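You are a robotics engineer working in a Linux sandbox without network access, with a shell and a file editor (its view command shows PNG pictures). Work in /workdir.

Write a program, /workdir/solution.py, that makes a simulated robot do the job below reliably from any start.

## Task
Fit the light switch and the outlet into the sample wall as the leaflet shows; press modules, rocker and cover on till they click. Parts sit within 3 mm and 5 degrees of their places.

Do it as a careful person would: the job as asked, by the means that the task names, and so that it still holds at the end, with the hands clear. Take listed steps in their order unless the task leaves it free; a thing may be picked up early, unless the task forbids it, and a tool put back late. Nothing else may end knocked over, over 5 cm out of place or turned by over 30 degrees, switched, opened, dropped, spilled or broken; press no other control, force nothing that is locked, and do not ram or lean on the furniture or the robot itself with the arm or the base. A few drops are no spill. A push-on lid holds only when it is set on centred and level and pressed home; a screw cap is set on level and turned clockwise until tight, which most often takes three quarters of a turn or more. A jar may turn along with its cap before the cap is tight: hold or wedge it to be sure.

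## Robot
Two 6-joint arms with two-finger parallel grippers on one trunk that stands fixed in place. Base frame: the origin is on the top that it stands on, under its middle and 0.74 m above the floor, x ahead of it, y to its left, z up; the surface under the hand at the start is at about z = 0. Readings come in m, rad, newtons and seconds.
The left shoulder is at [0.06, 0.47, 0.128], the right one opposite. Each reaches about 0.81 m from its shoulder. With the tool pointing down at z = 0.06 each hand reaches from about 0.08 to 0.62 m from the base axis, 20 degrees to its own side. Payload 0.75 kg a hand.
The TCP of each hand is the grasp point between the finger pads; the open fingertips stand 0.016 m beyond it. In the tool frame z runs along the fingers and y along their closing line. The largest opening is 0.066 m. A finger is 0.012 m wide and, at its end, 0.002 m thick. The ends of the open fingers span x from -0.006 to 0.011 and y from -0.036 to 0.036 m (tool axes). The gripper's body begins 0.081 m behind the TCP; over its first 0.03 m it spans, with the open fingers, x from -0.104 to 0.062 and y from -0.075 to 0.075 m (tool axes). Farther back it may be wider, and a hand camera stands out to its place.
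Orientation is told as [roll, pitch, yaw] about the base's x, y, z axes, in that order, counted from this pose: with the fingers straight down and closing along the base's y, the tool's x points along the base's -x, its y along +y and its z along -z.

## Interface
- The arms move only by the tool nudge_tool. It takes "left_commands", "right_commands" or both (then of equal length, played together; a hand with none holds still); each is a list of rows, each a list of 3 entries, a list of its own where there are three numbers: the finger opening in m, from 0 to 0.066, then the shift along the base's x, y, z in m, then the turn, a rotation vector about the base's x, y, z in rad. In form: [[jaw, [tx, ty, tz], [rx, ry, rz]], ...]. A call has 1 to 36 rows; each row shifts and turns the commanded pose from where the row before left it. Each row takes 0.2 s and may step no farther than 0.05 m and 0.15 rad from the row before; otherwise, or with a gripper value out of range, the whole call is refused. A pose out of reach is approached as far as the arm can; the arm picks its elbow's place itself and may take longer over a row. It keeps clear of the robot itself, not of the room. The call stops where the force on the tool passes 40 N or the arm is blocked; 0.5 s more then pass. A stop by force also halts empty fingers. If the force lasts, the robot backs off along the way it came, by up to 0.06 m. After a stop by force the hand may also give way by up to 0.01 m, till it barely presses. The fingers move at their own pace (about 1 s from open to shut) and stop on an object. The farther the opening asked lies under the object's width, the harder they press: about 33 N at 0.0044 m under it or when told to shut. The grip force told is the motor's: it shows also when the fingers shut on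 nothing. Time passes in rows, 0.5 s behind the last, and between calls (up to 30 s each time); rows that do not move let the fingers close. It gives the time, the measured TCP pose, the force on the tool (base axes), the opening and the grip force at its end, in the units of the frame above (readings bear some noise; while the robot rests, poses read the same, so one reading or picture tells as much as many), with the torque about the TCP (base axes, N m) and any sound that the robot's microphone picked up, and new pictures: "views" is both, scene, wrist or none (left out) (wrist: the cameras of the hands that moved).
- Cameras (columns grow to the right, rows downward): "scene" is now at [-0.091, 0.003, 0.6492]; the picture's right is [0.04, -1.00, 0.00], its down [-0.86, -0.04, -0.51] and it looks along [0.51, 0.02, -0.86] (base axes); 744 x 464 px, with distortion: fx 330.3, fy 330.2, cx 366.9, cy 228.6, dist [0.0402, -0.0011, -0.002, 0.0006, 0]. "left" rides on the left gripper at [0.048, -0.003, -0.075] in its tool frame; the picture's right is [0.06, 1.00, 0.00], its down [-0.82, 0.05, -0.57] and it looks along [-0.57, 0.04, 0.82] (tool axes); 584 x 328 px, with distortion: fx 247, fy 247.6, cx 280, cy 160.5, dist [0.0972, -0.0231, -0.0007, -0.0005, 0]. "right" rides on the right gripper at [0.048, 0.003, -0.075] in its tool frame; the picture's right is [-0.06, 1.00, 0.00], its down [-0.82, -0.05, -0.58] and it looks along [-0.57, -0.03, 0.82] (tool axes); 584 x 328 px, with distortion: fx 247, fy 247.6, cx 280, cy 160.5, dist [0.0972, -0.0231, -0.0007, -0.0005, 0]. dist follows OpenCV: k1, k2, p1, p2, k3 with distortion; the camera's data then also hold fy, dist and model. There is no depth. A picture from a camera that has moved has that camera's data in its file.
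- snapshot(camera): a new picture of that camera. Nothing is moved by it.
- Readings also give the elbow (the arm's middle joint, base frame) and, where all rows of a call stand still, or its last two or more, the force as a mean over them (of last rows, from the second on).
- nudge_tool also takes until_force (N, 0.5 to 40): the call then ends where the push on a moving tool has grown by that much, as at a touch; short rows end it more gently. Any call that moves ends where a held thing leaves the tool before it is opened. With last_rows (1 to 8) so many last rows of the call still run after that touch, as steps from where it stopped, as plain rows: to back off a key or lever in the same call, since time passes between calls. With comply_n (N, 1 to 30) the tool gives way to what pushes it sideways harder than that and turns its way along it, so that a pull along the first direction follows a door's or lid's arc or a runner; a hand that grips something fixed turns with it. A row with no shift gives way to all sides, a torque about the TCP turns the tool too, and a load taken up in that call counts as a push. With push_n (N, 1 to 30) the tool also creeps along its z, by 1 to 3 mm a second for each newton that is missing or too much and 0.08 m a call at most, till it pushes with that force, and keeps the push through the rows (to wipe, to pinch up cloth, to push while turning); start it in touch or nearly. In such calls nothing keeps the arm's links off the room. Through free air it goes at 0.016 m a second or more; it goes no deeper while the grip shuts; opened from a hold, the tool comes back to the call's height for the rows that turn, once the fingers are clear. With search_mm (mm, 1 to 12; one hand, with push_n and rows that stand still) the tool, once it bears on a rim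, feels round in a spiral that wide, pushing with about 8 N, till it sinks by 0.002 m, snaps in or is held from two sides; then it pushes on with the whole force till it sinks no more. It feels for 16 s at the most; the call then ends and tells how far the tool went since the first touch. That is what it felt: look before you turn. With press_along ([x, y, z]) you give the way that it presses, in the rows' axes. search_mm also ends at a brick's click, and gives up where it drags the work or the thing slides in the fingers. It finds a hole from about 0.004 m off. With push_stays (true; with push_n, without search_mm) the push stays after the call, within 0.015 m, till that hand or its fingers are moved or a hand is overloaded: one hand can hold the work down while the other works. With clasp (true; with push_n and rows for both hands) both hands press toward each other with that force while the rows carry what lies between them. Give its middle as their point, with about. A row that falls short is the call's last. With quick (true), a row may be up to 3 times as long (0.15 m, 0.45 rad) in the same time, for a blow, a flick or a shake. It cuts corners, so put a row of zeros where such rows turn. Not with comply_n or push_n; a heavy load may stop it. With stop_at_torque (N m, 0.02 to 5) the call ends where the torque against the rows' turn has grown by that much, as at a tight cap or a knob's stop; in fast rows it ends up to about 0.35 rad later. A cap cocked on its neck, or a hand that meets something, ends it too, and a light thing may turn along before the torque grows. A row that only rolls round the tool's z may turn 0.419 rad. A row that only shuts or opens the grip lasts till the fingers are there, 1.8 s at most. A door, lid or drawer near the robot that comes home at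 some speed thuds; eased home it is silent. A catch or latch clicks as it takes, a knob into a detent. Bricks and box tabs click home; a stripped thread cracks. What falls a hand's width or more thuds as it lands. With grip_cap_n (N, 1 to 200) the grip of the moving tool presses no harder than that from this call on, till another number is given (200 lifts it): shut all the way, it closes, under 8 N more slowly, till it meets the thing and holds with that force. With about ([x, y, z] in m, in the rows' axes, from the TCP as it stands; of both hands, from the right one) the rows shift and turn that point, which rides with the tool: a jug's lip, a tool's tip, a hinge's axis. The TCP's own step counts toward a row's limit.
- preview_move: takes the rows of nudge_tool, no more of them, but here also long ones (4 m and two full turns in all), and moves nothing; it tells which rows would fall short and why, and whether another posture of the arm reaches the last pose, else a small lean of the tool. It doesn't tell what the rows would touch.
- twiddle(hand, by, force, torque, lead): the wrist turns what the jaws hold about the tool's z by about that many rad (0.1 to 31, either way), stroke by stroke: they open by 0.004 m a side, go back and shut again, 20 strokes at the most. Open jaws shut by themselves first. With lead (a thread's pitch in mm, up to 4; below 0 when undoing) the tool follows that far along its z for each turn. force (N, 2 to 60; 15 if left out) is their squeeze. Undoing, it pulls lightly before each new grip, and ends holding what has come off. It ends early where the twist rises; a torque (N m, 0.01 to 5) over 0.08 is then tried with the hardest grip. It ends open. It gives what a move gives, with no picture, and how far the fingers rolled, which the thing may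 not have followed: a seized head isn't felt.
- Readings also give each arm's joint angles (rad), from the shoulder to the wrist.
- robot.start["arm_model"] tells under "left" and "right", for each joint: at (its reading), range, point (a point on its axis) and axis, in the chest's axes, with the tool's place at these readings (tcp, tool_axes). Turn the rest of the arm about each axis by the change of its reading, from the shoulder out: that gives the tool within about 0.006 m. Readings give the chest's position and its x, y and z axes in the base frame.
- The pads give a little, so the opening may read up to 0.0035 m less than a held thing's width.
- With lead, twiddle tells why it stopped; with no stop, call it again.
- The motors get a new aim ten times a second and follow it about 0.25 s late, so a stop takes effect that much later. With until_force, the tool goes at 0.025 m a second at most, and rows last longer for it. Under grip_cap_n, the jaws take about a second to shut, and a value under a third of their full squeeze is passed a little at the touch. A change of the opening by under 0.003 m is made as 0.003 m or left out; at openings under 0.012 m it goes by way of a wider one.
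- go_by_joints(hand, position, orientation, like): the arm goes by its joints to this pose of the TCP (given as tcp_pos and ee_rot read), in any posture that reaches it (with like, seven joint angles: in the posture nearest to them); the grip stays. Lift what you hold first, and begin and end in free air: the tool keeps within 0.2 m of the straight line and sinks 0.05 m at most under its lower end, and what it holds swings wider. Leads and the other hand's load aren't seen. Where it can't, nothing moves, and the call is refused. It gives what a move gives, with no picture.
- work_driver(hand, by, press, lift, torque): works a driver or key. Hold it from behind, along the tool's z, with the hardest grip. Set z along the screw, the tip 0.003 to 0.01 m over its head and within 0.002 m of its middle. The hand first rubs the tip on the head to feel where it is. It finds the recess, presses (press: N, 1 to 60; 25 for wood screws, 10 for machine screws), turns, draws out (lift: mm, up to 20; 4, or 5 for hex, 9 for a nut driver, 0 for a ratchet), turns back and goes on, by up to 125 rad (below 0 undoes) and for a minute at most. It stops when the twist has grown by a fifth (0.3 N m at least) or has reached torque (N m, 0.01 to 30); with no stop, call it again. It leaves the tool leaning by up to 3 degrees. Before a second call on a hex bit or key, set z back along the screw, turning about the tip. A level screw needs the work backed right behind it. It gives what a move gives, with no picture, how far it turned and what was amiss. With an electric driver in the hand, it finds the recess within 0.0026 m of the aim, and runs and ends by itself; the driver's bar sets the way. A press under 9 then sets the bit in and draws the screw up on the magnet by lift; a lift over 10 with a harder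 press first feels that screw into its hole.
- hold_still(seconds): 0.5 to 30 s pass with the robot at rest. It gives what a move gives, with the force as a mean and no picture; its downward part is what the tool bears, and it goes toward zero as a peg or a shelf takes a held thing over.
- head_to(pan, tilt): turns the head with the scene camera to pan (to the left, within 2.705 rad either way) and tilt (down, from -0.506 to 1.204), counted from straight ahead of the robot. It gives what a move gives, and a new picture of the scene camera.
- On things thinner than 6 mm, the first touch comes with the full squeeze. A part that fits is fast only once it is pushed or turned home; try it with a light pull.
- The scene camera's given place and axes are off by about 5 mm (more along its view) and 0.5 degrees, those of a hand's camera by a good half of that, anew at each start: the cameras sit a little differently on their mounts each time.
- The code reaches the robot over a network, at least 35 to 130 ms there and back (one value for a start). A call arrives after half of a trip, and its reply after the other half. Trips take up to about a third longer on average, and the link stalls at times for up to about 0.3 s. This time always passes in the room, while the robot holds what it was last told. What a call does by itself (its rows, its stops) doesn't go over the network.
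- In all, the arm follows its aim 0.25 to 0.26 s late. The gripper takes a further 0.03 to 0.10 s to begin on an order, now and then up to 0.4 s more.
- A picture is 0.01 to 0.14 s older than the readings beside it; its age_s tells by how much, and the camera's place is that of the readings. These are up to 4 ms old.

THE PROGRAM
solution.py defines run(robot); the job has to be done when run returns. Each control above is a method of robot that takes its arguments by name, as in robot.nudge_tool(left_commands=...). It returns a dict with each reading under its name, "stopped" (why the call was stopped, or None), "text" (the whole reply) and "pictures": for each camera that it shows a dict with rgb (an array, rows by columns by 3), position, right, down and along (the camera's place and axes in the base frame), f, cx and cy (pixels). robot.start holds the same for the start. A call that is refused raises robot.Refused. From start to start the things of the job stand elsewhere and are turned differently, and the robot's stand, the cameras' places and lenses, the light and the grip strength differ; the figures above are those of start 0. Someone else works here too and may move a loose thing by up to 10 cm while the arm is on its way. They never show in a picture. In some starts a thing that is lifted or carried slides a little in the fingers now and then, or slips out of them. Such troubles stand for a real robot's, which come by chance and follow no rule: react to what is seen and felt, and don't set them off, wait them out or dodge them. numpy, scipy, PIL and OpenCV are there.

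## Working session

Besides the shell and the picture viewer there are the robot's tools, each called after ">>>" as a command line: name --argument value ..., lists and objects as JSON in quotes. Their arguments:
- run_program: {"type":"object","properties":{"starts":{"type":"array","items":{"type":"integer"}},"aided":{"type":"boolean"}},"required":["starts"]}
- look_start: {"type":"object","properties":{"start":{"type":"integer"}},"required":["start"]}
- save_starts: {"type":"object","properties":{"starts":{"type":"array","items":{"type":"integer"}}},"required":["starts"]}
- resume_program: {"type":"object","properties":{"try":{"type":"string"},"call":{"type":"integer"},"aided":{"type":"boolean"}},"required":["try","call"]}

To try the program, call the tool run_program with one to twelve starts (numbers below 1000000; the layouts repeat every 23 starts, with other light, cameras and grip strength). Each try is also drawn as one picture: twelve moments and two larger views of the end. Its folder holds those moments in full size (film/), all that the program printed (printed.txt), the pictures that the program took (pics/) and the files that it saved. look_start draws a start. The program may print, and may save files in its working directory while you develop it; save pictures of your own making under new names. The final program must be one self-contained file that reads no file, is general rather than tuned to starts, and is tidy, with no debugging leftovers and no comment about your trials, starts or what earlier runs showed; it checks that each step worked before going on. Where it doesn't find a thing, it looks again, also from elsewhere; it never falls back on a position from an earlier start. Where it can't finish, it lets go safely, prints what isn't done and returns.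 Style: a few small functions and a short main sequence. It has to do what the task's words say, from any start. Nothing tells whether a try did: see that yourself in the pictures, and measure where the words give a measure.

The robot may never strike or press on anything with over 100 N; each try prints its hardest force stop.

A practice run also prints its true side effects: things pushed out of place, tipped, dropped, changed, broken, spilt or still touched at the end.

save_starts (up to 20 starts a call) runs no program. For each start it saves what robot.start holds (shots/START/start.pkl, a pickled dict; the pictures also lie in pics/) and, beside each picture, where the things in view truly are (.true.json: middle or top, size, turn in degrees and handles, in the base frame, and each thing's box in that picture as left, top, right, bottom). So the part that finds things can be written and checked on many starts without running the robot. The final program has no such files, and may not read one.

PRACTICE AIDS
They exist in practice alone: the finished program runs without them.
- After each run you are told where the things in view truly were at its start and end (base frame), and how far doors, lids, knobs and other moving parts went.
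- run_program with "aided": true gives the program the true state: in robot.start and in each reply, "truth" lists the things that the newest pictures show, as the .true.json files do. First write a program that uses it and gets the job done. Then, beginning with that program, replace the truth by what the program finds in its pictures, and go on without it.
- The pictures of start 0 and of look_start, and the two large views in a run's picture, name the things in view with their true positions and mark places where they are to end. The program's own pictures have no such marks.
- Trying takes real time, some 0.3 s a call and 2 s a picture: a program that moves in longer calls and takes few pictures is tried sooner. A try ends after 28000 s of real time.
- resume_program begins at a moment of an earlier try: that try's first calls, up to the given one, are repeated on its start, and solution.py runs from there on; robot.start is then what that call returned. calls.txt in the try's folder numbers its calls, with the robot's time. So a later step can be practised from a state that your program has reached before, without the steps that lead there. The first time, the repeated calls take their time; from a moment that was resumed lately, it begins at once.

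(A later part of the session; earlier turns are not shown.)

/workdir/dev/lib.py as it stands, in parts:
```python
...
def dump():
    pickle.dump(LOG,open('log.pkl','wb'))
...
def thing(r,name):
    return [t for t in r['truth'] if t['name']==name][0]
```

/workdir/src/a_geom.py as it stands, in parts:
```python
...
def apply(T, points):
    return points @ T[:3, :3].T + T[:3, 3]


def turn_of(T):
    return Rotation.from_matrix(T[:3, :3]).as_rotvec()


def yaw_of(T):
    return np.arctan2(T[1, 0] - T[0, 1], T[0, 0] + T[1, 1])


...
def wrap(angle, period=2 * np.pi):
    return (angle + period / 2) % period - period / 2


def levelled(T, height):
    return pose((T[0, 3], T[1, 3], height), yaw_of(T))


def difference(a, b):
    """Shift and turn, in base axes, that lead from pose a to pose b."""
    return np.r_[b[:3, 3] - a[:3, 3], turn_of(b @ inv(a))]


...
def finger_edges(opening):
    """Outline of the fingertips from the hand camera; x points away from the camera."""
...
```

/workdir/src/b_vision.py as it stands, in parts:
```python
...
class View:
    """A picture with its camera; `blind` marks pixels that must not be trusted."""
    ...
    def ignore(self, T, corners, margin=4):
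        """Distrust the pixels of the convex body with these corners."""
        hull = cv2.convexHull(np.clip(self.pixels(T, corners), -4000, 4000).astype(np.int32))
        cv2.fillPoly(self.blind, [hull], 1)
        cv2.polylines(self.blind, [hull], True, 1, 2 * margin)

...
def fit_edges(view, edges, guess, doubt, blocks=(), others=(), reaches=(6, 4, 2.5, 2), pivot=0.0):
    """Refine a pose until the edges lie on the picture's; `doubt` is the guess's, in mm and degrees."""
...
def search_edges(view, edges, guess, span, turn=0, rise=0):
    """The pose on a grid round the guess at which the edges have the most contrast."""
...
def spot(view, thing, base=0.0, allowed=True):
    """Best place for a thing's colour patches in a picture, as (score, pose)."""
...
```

```bash
cd /workdir/src; cat > c_hand.py <<'E'

# ---------------------------------------------------------------- moving
# A hand's pose is that of the point between its fingertips, with z up the fingers,
# y along their closing line and the camera on the side of -x.

TIP = pose((-0.0045, 0, -0.0153))
OPEN = 0.066
JOINTS = [0, 1, 3, 4, 5, 6]
FRICTION = np.array([7, 11, 10, 7, 4, 6]) * 1e-3    # rad by which a joint trails its command


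class Hand:
    def __init__(self, robot, side):
        self.robot, self.side = robot, side
        model, chest = robot.start["arm_model"][side], robot.start["chest position"]
        self.rest = np.array(model["at"])[JOINTS]
        self.pivots = np.array(model["point"])[JOINTS] + chest
        self.axes = np.array(model["axis"])[JOINTS]
        self.axes /= norm(self.axes, axis=1, keepdims=True)
        axes = Rotation.from_matrix(np.transpose(model["tool_axes"]) * (-1, 1, -1))
        self.rest_pose = pose(np.add(model["tcp"], chest), turn=axes.as_rotvec()) @ TIP
        self.shoulder = self.pivots[1]
        self.shift, self.skew = np.zeros(3), np.eye(4)      # true pose against the read one
        self.friction, self.lead = FRICTION.copy(), np.zeros(6)
        self.opening, self.view, self.mount = OPEN, None, None
        self.read(robot.start)

    def read(self, reply):
        self.reply = reply
        turn = Rotation.from_euler("xyz", reply[f"{self.side}_ee_rot"]).as_rotvec()
        self.reading = pose(reply[f"{self.side}_tcp_pos"], turn=turn) @ TIP
        self.angles = self.solve(self.reading, np.array(reply[f"{self.side}_joint angles"])[JOINTS])
        self.width = reply[f"{self.side}_grip_width"]
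        picture = reply["pictures"].get(self.side)
        if picture is not None and self.mount is not None:
            self.view = View(picture, self.pose @ self.mount)
            self.mask_fingers()

    @property
    def pose(self):
        return pose(self.shift) @ self.reading @ self.skew

    def correct(self, seen, known):
        """Learn where the hand truly is from a thing that is seen off its known pose."""
        true = known @ inv(seen) @ self.pose
        self.shift = true[:3, 3] - self.reading[:3, 3]
        self.skew = pose(turn=turn_of(inv(self.reading) @ true))
        self.view.pose = true @ self.mount

    def calibrate(self, picture):
        """Find the camera's true place on the hand from the fingertips in its picture."""
        view, edges = View(picture), finger_edges(self.width)
        guess = search_edges(view, edges, self.reading, span=8, rise=10)
        fit = fit_edges(view, edges, guess, (3, 3, 3, 0.3, 0.3, 0.3))
        self.mount = inv(fit.pose) @ view.pose
        return fit.share > 0.8

    def mask_fingers(self):
        y = self.width / MM / 2
        tip = [(-5, y, 0), (5, y, 0), (-5, y + 1.6, 0), (-17, y + 26, 60), (26, y + 5, 60), (26, y + 26, 60)]
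        root = [(-14, y + 14, 45), (-14, y + 70, 45), (60, y + 70, 75), (60, y + 6, 75), (21, y + 4, 45)]
        for corners in (tip, root):
            for side in (1, -1):
                self.view.ignore(self.pose, np.array(corners) * (1, side, 1) * MM)

    def chain(self, angles):
        """The hand's pose at these joint angles, and how it changes with each."""
        T, pivots, axes = np.eye(4), [], []
        for pivot, axis, change in zip(self.pivots, self.axes, angles - self.rest):
            pivots.append(apply(T, pivot))
            axes.append(T[:3, :3] @ axis)
            T = T @ pose(pivot, turn=axis * change) @ pose(-pivot)
        T = T @ self.rest_pose
        return T, np.c_[np.cross(axes, T[:3, 3] - pivots), axes].T

    def solve(self, goal, angles):
        for _ in range(6):
            T, slopes = self.chain(angles)
            error = difference(T, goal)
            if norm(error) < 1e-5:
                break
            step = np.linalg.solve(slopes.T @ slopes + 1e-5 * np.eye(6), slopes.T @ error)
            angles = angles + step * min(1, 0.4 / norm(step))
            angles[2] = max(angles[2], 0.1)
        return angles

    def stretch(self, position):
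        """Distance from shoulder to wrist with the fingertips at this position, pointing down."""
        return norm(np.add(position, (0, 0, 0.2153)) - self.shoulder)

    def bearing(self, position):
        return np.arctan2(position[1] - self.shoulder[1], position[0] - self.shoulder[0])

    def twist(self, T):
        return wrap(yaw_of(T) - self.bearing(T[:3, 3]))

    def path(self, start, goal, step):
        """Poses along a straight line, turning the way that keeps the wrist off its end stop."""
        ends = [np.r_[T[:3, 3], self.twist(T), turn_of(pose(yaw=-yaw_of(T)) @ T)] for T in (start, goal)]
        change = ends[1] - ends[0]
        turn = change[3] + self.bearing(goal[:3, 3]) - self.bearing(start[:3, 3])
        count = int(max(norm(change[:3]) / step, np.hypot(turn, norm(change[4:])) / 0.1)) + 1
        return [pose(p[:3], p[3] + self.bearing(p)) @ pose(turn=p[4:])
                for p in np.linspace(*ends, count + 1)[1:]]

    def as_read(self, T):
        return pose(-self.shift) @ T @ inv(self.skew)

    def rows(self, poses):
        """Rows that take the command through these poses, split where a step is too long."""
        rows = []
        for a, b in zip(poses, poses[1:]):
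            step = difference(a @ inv(TIP), b @ inv(TIP))
            count = int(max(norm(step[:3]) / 0.048, norm(step[3:]) / 0.145)) + 1
            rows += [[self.opening, (step[:3] / count).tolist(), (step[3:] / count).tolist()]] * count
        return rows

    def still(self, count=1):
        return [[self.opening, [0.0] * 3, [0.0] * 3]] * count

    def send(self, rows, look=False, **options):
        for first in range(0, len(rows), 36):
            views = "wrist" if look and first + 36 >= len(rows) else "none"
            self.read(self.robot.nudge_tool(**{f"{self.side}_commands": rows[first:first + 36]},
                                            views=views, **options))
            if self.reply["stopped"]:
                break
        if look and self.side not in self.reply["pictures"]:
            stopped = self.reply["stopped"]
            self.send(self.still(), look)
            self.reply["stopped"] = stopped

    def move(self, *goals, look=False, step=0.03, **options):
        """Go through the goals, commanding each joint ahead by as much as its friction holds it back."""
        start, angles, lead = self.angles, self.angles, self.lead
        poses, here = [self.chain(angles + lead)[0]], self.reading
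        for goal in map(self.as_read, goals):
            for point in self.path(here, goal, step):
                change = self.solve(point, angles) - angles
                ahead = np.where(abs(change) > 4e-4, np.sign(change) * self.friction, lead)
                if len(poses) == 1 and norm(ahead - lead) > 0.005:
                    poses.append(self.chain(angles + 0.8 * ahead + 0.2 * lead)[0])
                angles, lead = angles + change, ahead
                poses.append(self.chain(angles + lead)[0])
            here = goal
        self.send(self.rows(poses) + self.still(look), look, **options)
        self.learn_friction(start, angles, lead)

    def learn_friction(self, start, aim, lead):
        """Compare how far the joints went with how far they were meant to."""
        went, left = self.angles - start, lead + aim - self.angles
        if self.reply["stopped"]:
            self.lead = np.zeros(6)
            return
        moved = (abs(went) > 0.0015) & (went * lead > 0)
        if abs(aim - start).max() < 0.05:
            turned = (lead * self.lead < 0) & moved
            width = np.where(turned, abs(left - self.lead) / 2, self.friction)
            width = np.where(~moved & (abs(left) > self.friction), (abs(left) + self.friction) / 2, width)
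            self.friction = np.clip((self.friction + width) / 2, 0.4 * FRICTION, 2 * FRICTION)
        self.lead = np.where(moved, np.sign(lead) * self.friction, np.clip(left, -self.friction, self.friction))

    def grip(self, opening, look=False):
        self.opening = float(opening)
        self.send(self.still(2), look)

E
cd /workdir; cat > dev/exp1.py <<'E'
def run(robot):
    hands={s:Hand(robot,s) for s in ('left','right')}
    for s,h in hands.items():
        print(h.calibrate(robot.start['pictures'][s]), h.mount[:3,3])
        h.move(pose((0.3,0.4 if s=='left' else -0.4,0.24)))
    r=robot.head_to(pan=0,tilt=1.1); v=View(r['pictures']['scene'])
    W=track(v,WALL,spot(v,WALL,0.05)[1],(8,8,1,.3,.3,3)).pose; W=levelled(W,0.05)
    rng=np.random.default_rng(0)
    for s,x in (('left',-0.0355),('right',0.0355)):
        h=hands[s]; G=W@pose((x,0,0.03),np.pi/2)
        h.move(up(0.04)@G,look=True)
        f=track(h.view,WALL,W,(10,10,10,3,3,5),span=14); h.correct(f.pose,W)
        for k in range(6):
            g=G@pose(rng.uniform(-1,1,3)*0.004,turn=rng.uniform(-1,1,3)*0.02) if k else G
            for it in range(5):
                h.move(g,look=True); e0=difference(h.pose,g)
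                f=track(h.view,WALL,W); h.correct(f.pose,W); e=difference(h.pose,g)
                print(s,k,it,'read',e0*U,'true',e*U,f'{f.share:.2f}',h.friction*1e3)
                if norm(e[:2])<0.0003 and abs(e[2])<0.0006 and norm(e[3:])<0.4*DEG: break
        h.move(up(0.08)@G); 
        if s=='left': h.move(pose((0.3,0.4,0.24)))
    s,T=spot(v,OUTLET); h.move(up(0.13)@pose(T[:3,3]))
    h.move(up(0.09)@pose(T[:3,3]),look=True); s,T=spot(h.view,OUTLET); print(s,T[:3,3])
    y=wrap(yaw_of(T),np.pi/2)
    for yaw,tilt,d in ((y,-15,0.04),(y,10,0.04),(y+.6,20,0.04),(y+1.57,0,0.03),(y+1.57,40,0.05)):
        h.move(pose(T[:3,3],yaw)@up(0.036)@pose(turn=(0,-tilt*DEG,0))@up(d),look=True)
        track(h.view,OUTLET,T,span=14)
    h.move(up(0.13)@pose(T[:3,3]))
E
cat > dev/hook.py <<'E'

# ---- development logging
import pickle as _pk, time as _t
np.set_printoptions(linewidth=200,suppress=True,precision=2)
U=np.repeat([1/MM,1/DEG],3)
_LOG=[]; _VIEWS={}; _track=track; _vinit=View.__init__; _N=[0]
def _init(self,picture,camera=None):
    _vinit(self,picture,camera); self.picture=picture; _N[0]+=1; self.n=_N[0]
View.__init__=_init
def track(view,thing,guess,*a,**k):
    f=_track(view,thing,guess,*a,**k)
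    _VIEWS[view.n]=view.picture
    _LOG.append(dict(n=view.n,cam=view.pose.copy(),blind=np.packbits(view.blind),thing=thing.name,guess=guess,pose=f.pose,seen=f.seen,found=f.found,spread=f.spread,a=[x for x in a if not isinstance(x,list)],others=[(t.name,p) for t,p in k.get('others',())]))
    return f
_run=run
def run(robot):
    try: _run(robot)
    finally: _pk.dump((_LOG,_VIEWS),open('log.pkl','wb'))
E
cat > dev/build.sh <<'E'
#!/bin/bash
# build.sh [experiment]  -> solution.py with dev logging ; build.sh final -> clean
cd /workdir
if [ "$1" = final ]; then cat src/[a-z]_*.py > solution.py; else cat src/[a-z]_*.py $1 dev/hook.py > solution.py; fi
python3 -m py_compile solution.py
E
chmod +x dev/build.sh; dev/build.sh dev/exp1.py
```

```text
(no output)
```

>>> run_program --starts '[8]'

```text
start 8: the program ran to its end; ended at 109 s after 73 calls; force stops 0; side effects: none; picture: runs/006_start8/film.png
truly, at the start (base frame, m): double frame middle [0.216, 0.288, 0.005], turned 93.0 degrees; switch module middle [0.434, 0.293, 0.018], turned 51.0 degrees; outlet module middle [0.335, -0.198, 0.018], turned -173.0 degrees; switch rocker middle [0.099, -0.134, 0.005], turned 28.0 degrees; outlet cover middle [0.204, -0.326, 0.01], turned -110.0 degrees; switch and outlet leaflet middle [0.553, -0.02, 0.133], turned -82.0 degrees
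truly, at the end (base frame, m): double frame middle [0.216, 0.288, 0.005], turned 93.0 degrees; switch module middle [0.434, 0.293, 0.018], turned 51.0 degrees; outlet module middle [0.335, -0.198, 0.018], turned -173.0 degrees; switch rocker middle [0.099, -0.134, 0.005], turned 28.0 degrees; outlet cover middle [0.204, -0.326, 0.01], turned -110.0 degrees; switch and outlet leaflet middle [0.553, -0.02, 0.133], turned -82.0 degrees; new cartridge middle [0.25, -0.54, 0.032], turned -90.0 degrees
 0.14  0.05] true [-1.45 -1.16  1.3  -0.09  0.2   0.06] 1.00 [ 3.53 12.96  6.66  2.8   2.76  3.04]
right 2 3 read [ 0.67  0.71  0.47  0.17 -0.22  0.07] true [ 0.81  1.04  0.59  0.14 -0.24  0.06] 1.00 [ 3.61 12.96  6.66  2.8   2.07  3.24]
right 2 4 read [-0.47  0.3  -2.09 -0.07  0.06 -0.12] true [-0.44 -0.14 -2.23 -0.08  0.06 -0.08] 1.00 [ 3.82 13.58  6.05  2.8   2.07  3.24]
right 3 0 read [-0.92 -0.29 -0.32 -0.28  0.29  0.09] true [-0.97 -0.14 -0.07 -0.31  0.27  0.3 ] 1.00 [ 3.82 13.58  6.05  2.8   2.07  3.24]
right 3 1 read [ 0.86  0.81  0.91 -0.11 -0.2   0.37] true [ 0.85  0.68  0.75 -0.07 -0.24  0.23] 1.00 [ 4.   14.83  9.04  2.8   3.84  4.63]
right 3 2 read [-1.23 -0.09  0.08  0.23  0.09 -0.5 ] true [-0.98  0.08  0.14  0.18  0.11 -0.41] 1.00 [ 4.22 14.83  9.04  2.8   3.84  4.63]
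right 3 3 read [ 0.68  0.05 -0.26 -0.15  0.24  0.09] true [ 0.45  0.12  0.16 -0.07  0.28  0.08] 1.00 [ 4.22 13.35  6.57  3.52  2.02  3.56]
right 3 4 read [ 0.83  0.59  0.21  0.23 -0.43  0.33] true [ 0.89  0.38  0.02  0.21 -0.46  0.3 ] 1.00 [ 3.97 12.63  5.42  3.52  2.18  4.58]
right 4 0 read [-0.81 -0.51  0.74 -0.02  0.24  0.02] true [-0.79 -0.24  0.35 -0.02  0.28 -0.14] 1.00 [ 3.97 12.63  5.42  3.52  2.18  4.58]
right 4 1 read [-0.6  -0.47  0.25 -0.14  0.29 -0.14] true [-0.52 -0.46  0.27 -0.08  0.22 -0.1 ] 1.00 [ 4.17 12.95  6.2   4.41  3.75  4.94]
right 4 2 read [ 0.55  0.24  0.42 -0.02 -0.42  0.08] true [ 0.37 -0.02  0.06 -0.07 -0.35  0.09] 1.00 [ 4.17 12.95  6.2   4.41  3.75  5.15]
right 4 3 read [-1.71  0.08 -0.49 -0.01  0.34  0.2 ] true [-1.74  0.02  0.    0.01  0.39  0.16] 1.00 [ 4.37 13.02  6.74  3.09  3.55  5.15]
right 4 4 read [ 1.52  0.77  0.16  0.14 -0.19 -0.07] true [ 1.67  0.8  -0.23  0.16 -0.22  0.06] 1.00 [ 4.37 13.02  6.74  2.8   3.39  5.13]
right 5 0 read [-2.41 -0.35 -0.11 -0.13  0.26 -0.18] true [-2.33  0.01  0.55 -0.14  0.24 -0.19] 1.00 [ 4.37 13.02  6.74  2.8   3.39  5.13]
right 5 1 read [ 1.44  0.19 -0.96  0.24 -0.02  0.22] true [ 1.37  0.21 -1.06  0.22 -0.04  0.23] 0.98 [ 3.64 13.02  5.94  3.23  1.85  3.43]
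right 5 2 read [ 1.29 -1.11 -1.27 -0.24 -0.11  0.21] true [ 0.97 -1.31 -1.45 -0.27 -0.13  0.26] 1.00 [ 4.06 13.02  6.39  3.23  1.92  4.72]
right 5 3 read [-2.05  0.82 -0.72  0.06  0.36 -0.3 ] true [-1.85  0.83 -0.72  0.11  0.36 -0.31] 1.00 [ 4.06 13.02  6.39  2.8   1.92  4.72]
right 5 4 read [ 1.62  0.73  2.41  0.19 -0.68  0.04] true [ 1.61  0.73  2.36  0.26 -0.65  0.12] 0.98 [ 4.46 11.61  6.39  2.8   2.55  5.15]
0.823268430368358 [ 0.34 -0.19  0.  ]
```

```bash
cd /workdir; cat runs/*_start8/printed.txt | head -34
```

```text
True [-0.05 -0.    0.1 ]
True [-0.05  0.    0.09]
left 0 0 read [ 0.19 -2.38  2.49  0.15 -0.79 -1.19] true [ 0.05 -2.75  3.08  0.16 -0.87 -1.08] 1.00 [ 7. 11. 10.  7.  4.  6.]
left 0 1 read [-0.6   0.36 -2.   -0.53  0.48  1.23] true [-0.43  0.73 -2.2  -0.49  0.48  1.21] 1.00 [ 5.69 11.    6.98  3.79  3.14  3.09]
left 0 2 read [-1.03  0.19  1.17  0.44  0.11 -0.2 ] true [-0.92  0.16  1.01  0.46  0.16 -0.18] 1.00 [ 4.96 10.53  5.22  3.09  3.14  3.26]
left 0 3 read [ 1.44 -1.29  0.19 -0.16 -0.1  -0.27] true [ 1.3  -1.39  0.41 -0.16 -0.14 -0.28] 1.00 [ 4.68 11.49  6.92  3.08  3.12  3.26]
left 0 4 read [-0.13 -0.53 -0.17 -0.22 -0.03  0.01] true [-0.08 -0.76 -0.29 -0.25  0.05  0.1 ] 1.00 [ 4.68 11.49  6.92  3.08  3.12  3.37]
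left 1 0 read [ 0.42  1.6  -1.55  0.16 -0.02  0.01] true [ 0.31  1.66 -1.16  0.21 -0.16 -0.01] 1.00 [ 4.68 11.49  8.48  2.8   3.98  3.7 ]
left 1 1 read [-0.46 -0.24  0.66  0.2   0.12 -0.01] true [-0.23 -0.07  0.59  0.14  0.13  0.02] 1.00 [ 4.68 10.99  8.48  2.87  3.98  4.08]
left 2 0 read [-0.36 -0.87 -0.59  0.    0.06  0.04] true [-0.69 -0.8  -0.82  0.02  0.05 -0.13] 1.00 [ 4.68 10.99  8.48  2.87  3.98  4.08]
left 2 1 read [-0.23  1.95 -0.04  0.25 -0.18 -0.03] true [-0.11  1.92  0.22  0.22 -0.05 -0.03] 1.00 [ 4.68 10.99  8.48  2.8   4.17  4.08]
left 2 2 read [ 1.54 -2.97  0.7  -0.8  -0.24  0.2 ] true [ 1.5  -3.    0.6  -0.77 -0.32  0.27] 1.00 [ 5.   10.95  7.71  2.8   2.79  4.08]
left 2 3 read [-1.27  2.19 -1.44  0.53  0.33 -0.2 ] true [-1.08  2.23 -1.59  0.44  0.34 -0.24] 1.00 [ 5.03 10.95  6.77  2.8   1.6   3.15]
left 2 4 read [ 1.16  0.3   0.76  0.05 -0.18  0.12] true [ 1.08  0.24  0.99  0.13 -0.21  0.07] 1.00 [ 5.29 10.95  6.19  2.8   1.97  2.64]
left 3 0 read [ 0.01 -1.14  0.78 -0.22 -0.07  0.1 ] true [ 0.12 -1.03  0.59 -0.18 -0.08  0.21] 1.00 [ 5.29 10.95  6.7   2.8   2.36  3.17]
left 3 1 read [ 0.1   0.56 -0.21  0.05 -0.01 -0.09] true [ 0.04  0.42 -0.26  0.02  0.05 -0.1 ] 1.00 [ 5.29 10.95  6.7   2.8   2.48  3.17]
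left 3 2 read [-0.66 -0.55  1.84  0.13  0.05 -0.11] true [-0.76 -0.36  2.06  0.16  0.04 -0.09] 1.00 [ 4.63 10.95  4.95  2.8   2.48  2.93]
left 3 3 read [ 1.9  -1.57  0.34 -0.52 -0.16  0.23] true [ 1.72 -1.62  0.26 -0.67 -0.2   0.15] 1.00 [ 3.91 10.95  5.58  2.8   1.85  2.93]
left 3 4 read [ 0.89  0.31 -0.13 -0.22 -0.07  0.02] true [ 1.16  0.32  0.07 -0.13 -0.06  0.09] 1.00 [ 4.53 11.41  6.43  3.1   3.16  3.64]
left 4 0 read [-1.87  1.12 -0.56  0.41  0.45 -0.15] true [-1.94  1.21 -0.89  0.51  0.4  -0.11] 1.00 [ 4.75 11.41  6.43  2.8   3.16  3.12]
left 4 1 read [ 2.17 -1.61  0.02 -0.29 -0.78 -0.07] true [ 2.25 -1.78  0.14 -0.41 -0.67 -0.17] 1.00 [ 5.24 11.39  6.43  2.8   2.83  3.8 ]
left 4 2 read [-1.88  2.21  0.15  0.46  0.57  0.25] true [-1.77  2.34 -0.14  0.45  0.55  0.35] 1.00 [ 5.24 11.39  5.9   2.8   2.9   3.14]
left 4 3 read [ 0.36 -0.27 -0.71 -0.14 -0.34 -0.2 ] true [ 0.41 -0.43 -0.3  -0.08 -0.39 -0.2 ] 1.00 [ 4.9  11.76  7.05  2.8   2.08  2.77]
left 4 4 read [-0.01 -0.4  -0.26 -0.28  0.07  0.1 ] true [-0.1  -0.42 -0.31 -0.29  0.14  0.09] 1.00 [ 4.59 12.03  7.73  2.8   3.33  2.77]
left 5 0 read [-0.31 -0.13  0.82  0.07 -0.05  0.04] true [-0.56 -0.07  0.76  0.11 -0.04 -0.03] 1.00 [ 4.59 12.03  7.73  2.8   3.33  2.77]
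left 5 1 read [ 0.43  1.33 -2.33  0.11  0.02 -0.03] true [ 0.35  1.5  -2.16  0.05  0.04 -0.03] 1.00 [ 4.59 12.03  7.73  3.    3.33  2.77]
left 5 2 read [-1.41 -0.21  1.16  0.38  0.28  0.01] true [-1.31 -0.28  0.69  0.44  0.29 -0.07] 1.00 [ 3.94 12.03  5.6   3.    3.44  2.4 ]
left 5 3 read [ 0.38 -3.29  1.83 -0.79 -0.4  -0.18] true [ 0.44 -3.22  2.08 -0.79 -0.42 -0.1 ] 1.00 [ 4.56 11.34  6.21  3.    2.52  2.4 ]
left 5 4 read [ 1.66  1.17  1.01 -0.   -0.1   0.04] true [ 1.69  1.37  0.92 -0.03 -0.03 -0.04] 1.00 [ 4.56 11.81  6.21  2.8   2.11  2.4 ]
right 0 0 read [-2.15  2.15  3.82  0.07  0.22  0.27] true [-2.07  2.13  4.29  0.31  0.28  0.63] 1.00 [ 7. 11. 10.  7.  4.  6.]
right 0 1 read [ 2.91 -1.27 -3.48 -0.22 -0.72  0.1 ] true [ 3.01 -1.24 -3.62 -0.27 -0.62  0.09] 1.00 [ 7.   11.    6.84  3.76  3.5   6.38]
right 0 2 read [-4.7   2.02  1.04 -0.1   0.18 -0.08] true [-4.9   1.96  1.05 -0.14  0.14 -0.09] 1.00 [ 4.83 11.42  5.19  3.34  2.02  6.38]
right 0 3 read [ 3.26 -0.69  0.94  0.13 -0.11  0.21] true [ 3.33 -0.64  0.95  0.23 -0.06  0.24] 1.00 [ 3.39 11.55  6.18  3.34  2.13  4.05]
right 0 4 read [-0.13 -0.92 -2.26 -0.41 -0.19  0.33] true [-0.03 -1.03 -2.17 -0.39 -0.24  0.31] 1.00 [ 2.93 11.14  6.18  3.34  2.42  4.95]
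```

```bash
cd /workdir && ls -la . src dev runs && cat dev/build.sh && cat src/a_geom.py
```

```text
.:
total 72
drwxr-xr-x  9 agent agent  4096 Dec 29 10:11 .
drwxr-xr-x 22 root  root   4096 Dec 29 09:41 ..
drwxr-xr-x  2 agent agent  4096 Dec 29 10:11 __pycache__
drwxr-xr-x  3 agent agent  4096 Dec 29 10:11 dev
drwxr-xr-x  2 agent agent  4096 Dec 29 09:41 pics
drwxr-xr-x  6 agent agent  4096 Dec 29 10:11 runs
drwxr-xr-x 42 agent agent  4096 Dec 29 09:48 shots
-rw-r--r--  1 agent agent 29646 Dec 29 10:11 solution.py
drwxr-xr-x  2 agent agent  4096 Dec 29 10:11 src
drwxr-xr-x  3 agent agent  4096 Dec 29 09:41 start0

dev:
total 19328
drwxr-xr-x 3 agent agent    4096 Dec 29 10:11 .
drwxr-xr-x 9 agent agent    4096 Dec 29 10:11 ..
drwxr-xr-x 2 agent agent    4096 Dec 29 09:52 __pycache__
-rw-r--r-- 1 agent agent 1558891 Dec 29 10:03 a.png
-rw-r--r-- 1 agent agent     741 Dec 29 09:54 an1.py
-rw-r--r-- 1 agent agent     535 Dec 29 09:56 an2.py
-rw-r--r-- 1 agent agent 1088232 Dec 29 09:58 b.png
-rwxr-xr-x 1 agent agent     258 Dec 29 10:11 build.sh
-rw-r--r-- 1 agent agent  511111 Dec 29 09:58 c_cover.png
-rw-r--r-- 1 agent agent  707395 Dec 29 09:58 c_frame.png
-rw-r--r-- 1 agent agent  490331 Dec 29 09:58 c_rocker.png
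-rw-r--r-- 1 agent agent  722231 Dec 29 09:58 c_switch.png
-rw-r--r-- 1 agent agent 2301612 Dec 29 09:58 c_wall.png
-rw-r--r-- 1 agent agent    4137 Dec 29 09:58 cal.py
-rw-r--r-- 1 agent agent    3375 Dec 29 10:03 calf.py
-rw-r--r-- 1 agent agent    1479 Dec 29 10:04 col.py
-rw-r--r-- 1 agent agent     565 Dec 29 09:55 crop.py
-rw-r--r-- 1 agent agent    1609 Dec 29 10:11 exp1.py
-rw-r--r-- 1 agent agent     830 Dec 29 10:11 hook.py
-rw-r--r-- 1 agent agent     954 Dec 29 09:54 kin.py
-rw-r--r-- 1 agent agent    2019 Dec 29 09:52 lib.py
-rw-r--r-- 1 agent agent 2855390 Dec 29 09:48 m0.png
-rw-r--r-- 1 agent agent 2801388 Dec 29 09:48 m1.png
-rw-r--r-- 1 agent agent 3039347 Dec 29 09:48 m2.png
-rw-r--r-- 1 agent agent 2794050 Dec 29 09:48 m3.png
-rw-r--r-- 1 agent agent     582 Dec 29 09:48 mont.py
-rw-r--r-- 1 agent agent     678 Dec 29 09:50 mt.py
-rw-r--r-- 1 agent agent     505 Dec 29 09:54 showlog.py
-rw-r--r-- 1 agent agent    1272 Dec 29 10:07 t_spot.py
-rw-r--r-- 1 agent agent  799086 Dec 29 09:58 text.png
-rw-r--r-- 1 agent agent    1600 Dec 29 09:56 vis0.py
-rw-r--r-- 1 agent agent    5059 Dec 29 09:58 vis1.py
-rw-r--r-- 1 agent agent    6602 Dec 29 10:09 walls.pkl

runs:
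total 24
drwxr-xr-x 6 agent agent 4096 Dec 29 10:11 .
drwxr-xr-x 9 agent agent 4096 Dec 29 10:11 ..
drwxr-xr-x 3 agent agent 4096 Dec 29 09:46 002_start1
drwxr-xr-x 4 agent agent 4096 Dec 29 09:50 004_start0
drwxr-xr-x 4 agent agent 4096 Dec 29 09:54 005_start6
drwxr-xr-x 4 agent agent 4096 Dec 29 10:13 006_start8

src:
total 40
drwxr-xr-x 2 agent agent  4096 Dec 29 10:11 .
drwxr-xr-x 9 agent agent  4096 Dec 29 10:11 ..
-rw-r--r-- 1 agent agent  8617 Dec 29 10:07 a_geom.py
-rw-r--r-- 1 agent agent 10464 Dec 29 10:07 b_vision.py
-rw-r--r-- 1 agent agent  8126 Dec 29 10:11 c_hand.py
#!/bin/bash
# build.sh [experiment]  -> solution.py with dev logging ; build.sh final -> clean
cd /workdir
if [ "$1" = final ]; then cat src/[a-z]_*.py > solution.py; else cat src/[a-z]_*.py $1 dev/hook.py > solution.py; fi
python3 -m py_compile solution.py
"""Fit the light switch and the outlet into the sample wall, in the leaflet's order.

The scene camera finds the things roughly. All fine work is steered by the hand
cameras: outlines of the wall and the parts are fitted to each picture, so a part
is lined up with its seat whatever the arm's own readings say.
Poses are 4 x 4 matrices in metres; the shapes below are given in millimetres.
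"""
from dataclasses import dataclass, field

import cv2
import numpy as np
from numpy.linalg import inv, norm
from scipy.spatial.transform import Rotation

MM, DEG = 1e-3, np.pi / 180


class Trouble(Exception):
    """A step did not work out and has to be tried afresh."""


# ---------------------------------------------------------------- poses

def pose(position=(0, 0, 0), yaw=0.0, turn=None):
    T = np.eye(4)
    T[:3, 3] = position
    T[:3, :3] = Rotation.from_rotvec((0, 0, yaw) if turn is None else turn).as_matrix()
    return T


def up(height):
    return pose((0, 0, height))


def apply(T, points):
    return points @ T[:3, :3].T + T[:3, 3]


def turn_of(T):
    return Rotation.from_matrix(T[:3, :3]).as_rotvec()


def yaw_of(T):
    return np.arctan2(T[1, 0] - T[0, 1], T[0, 0] + T[1, 1])


def tilt_of(T):
    return np.arccos(min(T[2, 2], 1.0))


def wrap(angle, period=2 * np.pi):
    return (angle + period / 2) % period - period / 2


def levelled(T, height):
    return pose((T[0, 3], T[1, 3], height), yaw_of(T))


def difference(a, b):
    """Shift and turn, in base axes, that lead from pose a to pose b."""
    return np.r_[b[:3, 3] - a[:3, 3], turn_of(b @ inv(a))]


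# ---------------------------------------------------------------- shapes
# An edge point is a row: place, direction (the inside lies to its left), when it
# shows, and how the inside differs from the outside in brightness and blueness.

ALWAYS, FACING, AVERTED = 0, 1, -1
BLUER, WARMER, DARKER, BRIGHTER = (0, 1), (0, -1), (-1, 0), (1, 0)
BLACK, NOT_BLACK, RED = (-0.7, 0.5), (0.7, -0.5), (-1, -0.5)


def line(a, b, contrast, shows=ALWAYS, step=2.0):
    a, b = np.array(a, float), np.array(b, float)
    count = max(int(norm(b - a) / step), 1)
    places = a + np.outer((np.arange(count) + 0.5) / count, b - a)
    return np.c_[places * MM, np.tile([*(b - a) / norm(b - a), shows, *contrast], (count, 1))]


def rectangle(half, z, contrast, shows=ALWAYS, at=(0, 0), corner=3.0, step=2.0):
    (w, h), (x, y), c = half, at, corner
    sides = [(c - w, -h, w - c, -h), (w, c - h, w, h - c), (w - c, h, c - w, h), (-w, h - c, -w, c - h)]
    return np.vstack([line((x + x0, y + y0, z), (x + x1, y + y1, z), contrast, shows, step)
                      for x0, y0, x1, y1 in sides])


def slab(half, bottom, top, contrast, **options):
    """Outline of a block: the lower edges of its near sides, the upper of its far ones."""
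    return np.vstack([rectangle(half, bottom, contrast, FACING, **options),
                      rectangle(half, top, contrast, AVERTED, **options)])


def circle(radius, z, contrast, at=(0, 0), count=12):
    angles = np.arange(count) * 2 * np.pi / count
    c, s = np.cos(angles), np.sin(angles)
    return np.c_[(at[0] + radius * c) * MM, (at[1] + radius * s) * MM, np.full(count, z * MM),
                 -s, c, np.tile([0, ALWAYS, *contrast], (count, 1))]


def block(half, bottom, top, at=(0, 0)):
    return np.array([[at[0] - half[0], at[1] - half[1], bottom], [at[0] + half[0], at[1] + half[1], top]]) * MM


def box_area(w, h, x0=0):
    """Area of a box, or of the two boxes at -x0 and x0."""
    return lambda x, y: (abs(abs(x) - x0) < w) & (abs(y) < h)


def band_area(w, h, width):
    return lambda x, y: box_area(w + width, h + width)(x, y) & ~box_area(w, h)(x, y)


@dataclass(eq=False)
class Thing:
    """Its x runs along the wall's long side when it is fitted; z = 0 is its foot."""
    name: str
    half: tuple             # half length and width
    top: float              # height
    edges: list             # outline
    patches: list           # (colour, area) as seen from above
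    key: list = field(default_factory=list)      # edges that tell its x from its y
    blocks: list = field(default_factory=list)   # what hides its own edges
    grip_z: float = 0       # height of the fingertips on it
    grip_widths: tuple = ()  # width between the fingers along its y and its x, 0 if unfit
    seat: tuple = ()        # place of its foot on the wall
    entry: float = 0        # height over the seat at which it enters the opening

    def __post_init__(self):
        self.edges = np.vstack(self.edges + self.key)
        self.key = np.arange(len(self.edges)) >= len(self.edges) - sum(map(len, self.key))


BAYS = ((-35.5, 0), (35.5, 0))
LETTERING = (
    [line((x + s * 0.95, -58 - s * 2.5, 0), (x + s * 0.95, -58 + s * 2.5, 0), DARKER, step=1.6)
     for x in (-38.65, -32.95, -18.25, -12.25, 21.8, 27.5, 33.15, 38.65, 46.25, 56.75) for s in (-1, 1)]
    + [line((x + 3, -53.6, 0), (x - 3, -53.6, 0), DARKER, step=1.2) for x in (-32.9, 33.1, 48.7, 56.7)])
SLOTS = [rectangle((6, 2), 27.7, DARKER, at=(0, y), corner=0.8) for y in (-29.5, 29.5)]
PLATE = slab((35, 35), 27, 27.7, BLUER, corner=4)
MODULE_BLOCKS = [block((23.3, 22.3), 27, 34), block((34, 34), 26.5, 27)]

WALL = Thing(
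    "wall", (120, 75), 0,
    edges=[slab((119.8, 74.9), -12.5, 0, BLUER, step=4), *LETTERING,
           *[rectangle((26.4, 23.4), 0, RED, at=bay, corner=5) for bay in BAYS],
           *[circle(3.8, 0, DARKER, (x, y)) for x in (-103.1, 103.1) for y in (-50, 50)]],
    patches=[("pale", band_area(68, 30, 42)), ("red", box_area(22, 16, 35.5)), ("wood", band_area(126, 81, 10))])
SWITCH = Thing(
    "switch module", (35, 35), 36,
    edges=[PLATE, slab((23.9, 23), 27.7, 34.6, BLUER)],
    key=[rectangle((11.1, 14.1), 36, WARMER, corner=2)], blocks=MODULE_BLOCKS,
    patches=[("blue", band_area(14, 14, 8)), ("neutral", band_area(25, 25, 7)), ("wood", band_area(40, 40, 8))],
    grip_z=28.7, grip_widths=(46, 48), seat=(-35.5, 0, -26), entry=26)
OUTLET = Thing(
    "outlet module", (35, 35), 36,
    edges=[PLATE, slab((23.9, 23), 27.7, 35.5, DARKER)],
    key=SLOTS, blocks=MODULE_BLOCKS,
    patches=[("dark", box_area(21, 21)), ("neutral", band_area(25, 25, 7)), ("wood", band_area(40, 40, 8))],
    grip_z=28.7, grip_widths=(46, 48), seat=(35.5, 0, -26), entry=26)
FRAME = Thing(
    "frame", (76, 40.5), 10.5,
    edges=[slab((76, 40.5), 0, 10.3, BLACK, corner=5, step=3),
           *[rectangle((27.9, 27.9), 10.5, contrast, shows, at=bay)
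             for bay in BAYS for contrast, shows in ((DARKER, AVERTED), (NOT_BLACK, FACING))],
           *[rectangle((24.5, 23.5), z, NOT_BLACK, shows, at=bay)
             for bay in BAYS for z, shows in ((0, AVERTED), (2.6, FACING))]],
    blocks=[block((75, 5.5), 0, 10, (0, y)) for y in (-34, 34)]
    + [block((w, 40), 0, 10, (x, 0)) for x, w in ((-69.5, 5.5), (0, 7), (69.5, 5.5))],
    patches=[("dark", band_area(65, 30, 9)), ("dark", box_area(6, 28)), ("wood", box_area(18, 18, 35.5)),
             ("wood", band_area(84, 48, 8))],
    grip_z=4.5, grip_widths=(0, 15), seat=(0, 0, 1.7), entry=8)
ROCKER = Thing(
    "rocker", (27.5, 27.5), 11,
    edges=[rectangle((27.5, 27.5), 11, BLUER, AVERTED), rectangle((27.5, 27.5), 11, BRIGHTER, FACING),
           rectangle((27, 27), 0, BLUER, FACING)],
    key=[rectangle((15, 0.8), 11, RED, corner=0.5)],
    patches=[("pale", box_area(15, 15)), ("pale", band_area(17, 17, 8)), ("wood", band_area(33, 33, 8))],
    grip_z=5, grip_widths=(55, 55), seat=(-35.5, 0, 4.3), entry=8)
COVER = Thing(
    "cover", (27.5, 27.5), 20,
    edges=[rectangle((27.5, 27.5), 20, BLUER, AVERTED), rectangle((27.5, 27.5), 20, BRIGHTER, FACING),
           rectangle((27.3, 27.3), 10.8, BLUER, FACING), circle(19.1, 20, DARKER, count=40)],
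    key=[circle(2.5, 2, DARKER, (x, 0), 10) for x in (-9.5, 9.5)],
    patches=[("grey", box_area(12, 12)), ("pale", band_area(19, 19, 7)), ("wood", band_area(33, 33, 8))],
    grip_z=14, grip_widths=(55, 55), seat=(35.5, 0, -5), entry=17)
PARTS = (SWITCH, OUTLET, FRAME, ROCKER, COVER)
WALL_HEIGHT = 0.05


def finger_edges(opening):
    """Outline of the fingertips from the hand camera; x points away from the camera."""
    edges = []
    for side in (1, -1):
        y = opening / MM / 2
        for ends, step in ((((-3.5, y, 0), (3.5, y, 0)), 0.5),
                           (((5.7, y + 0.2, 2), (15.6, y + 2.9, 30)), 2),
                           (((-9.55, y + 10.6, 22), (-5.4, y + 2.4, 2)), 1.5)):
            a, b = (np.array(ends) * (1, side, 1))[::side]
            edges.append(line(a, b, DARKER, step=step))
    return np.vstack(edges)
```

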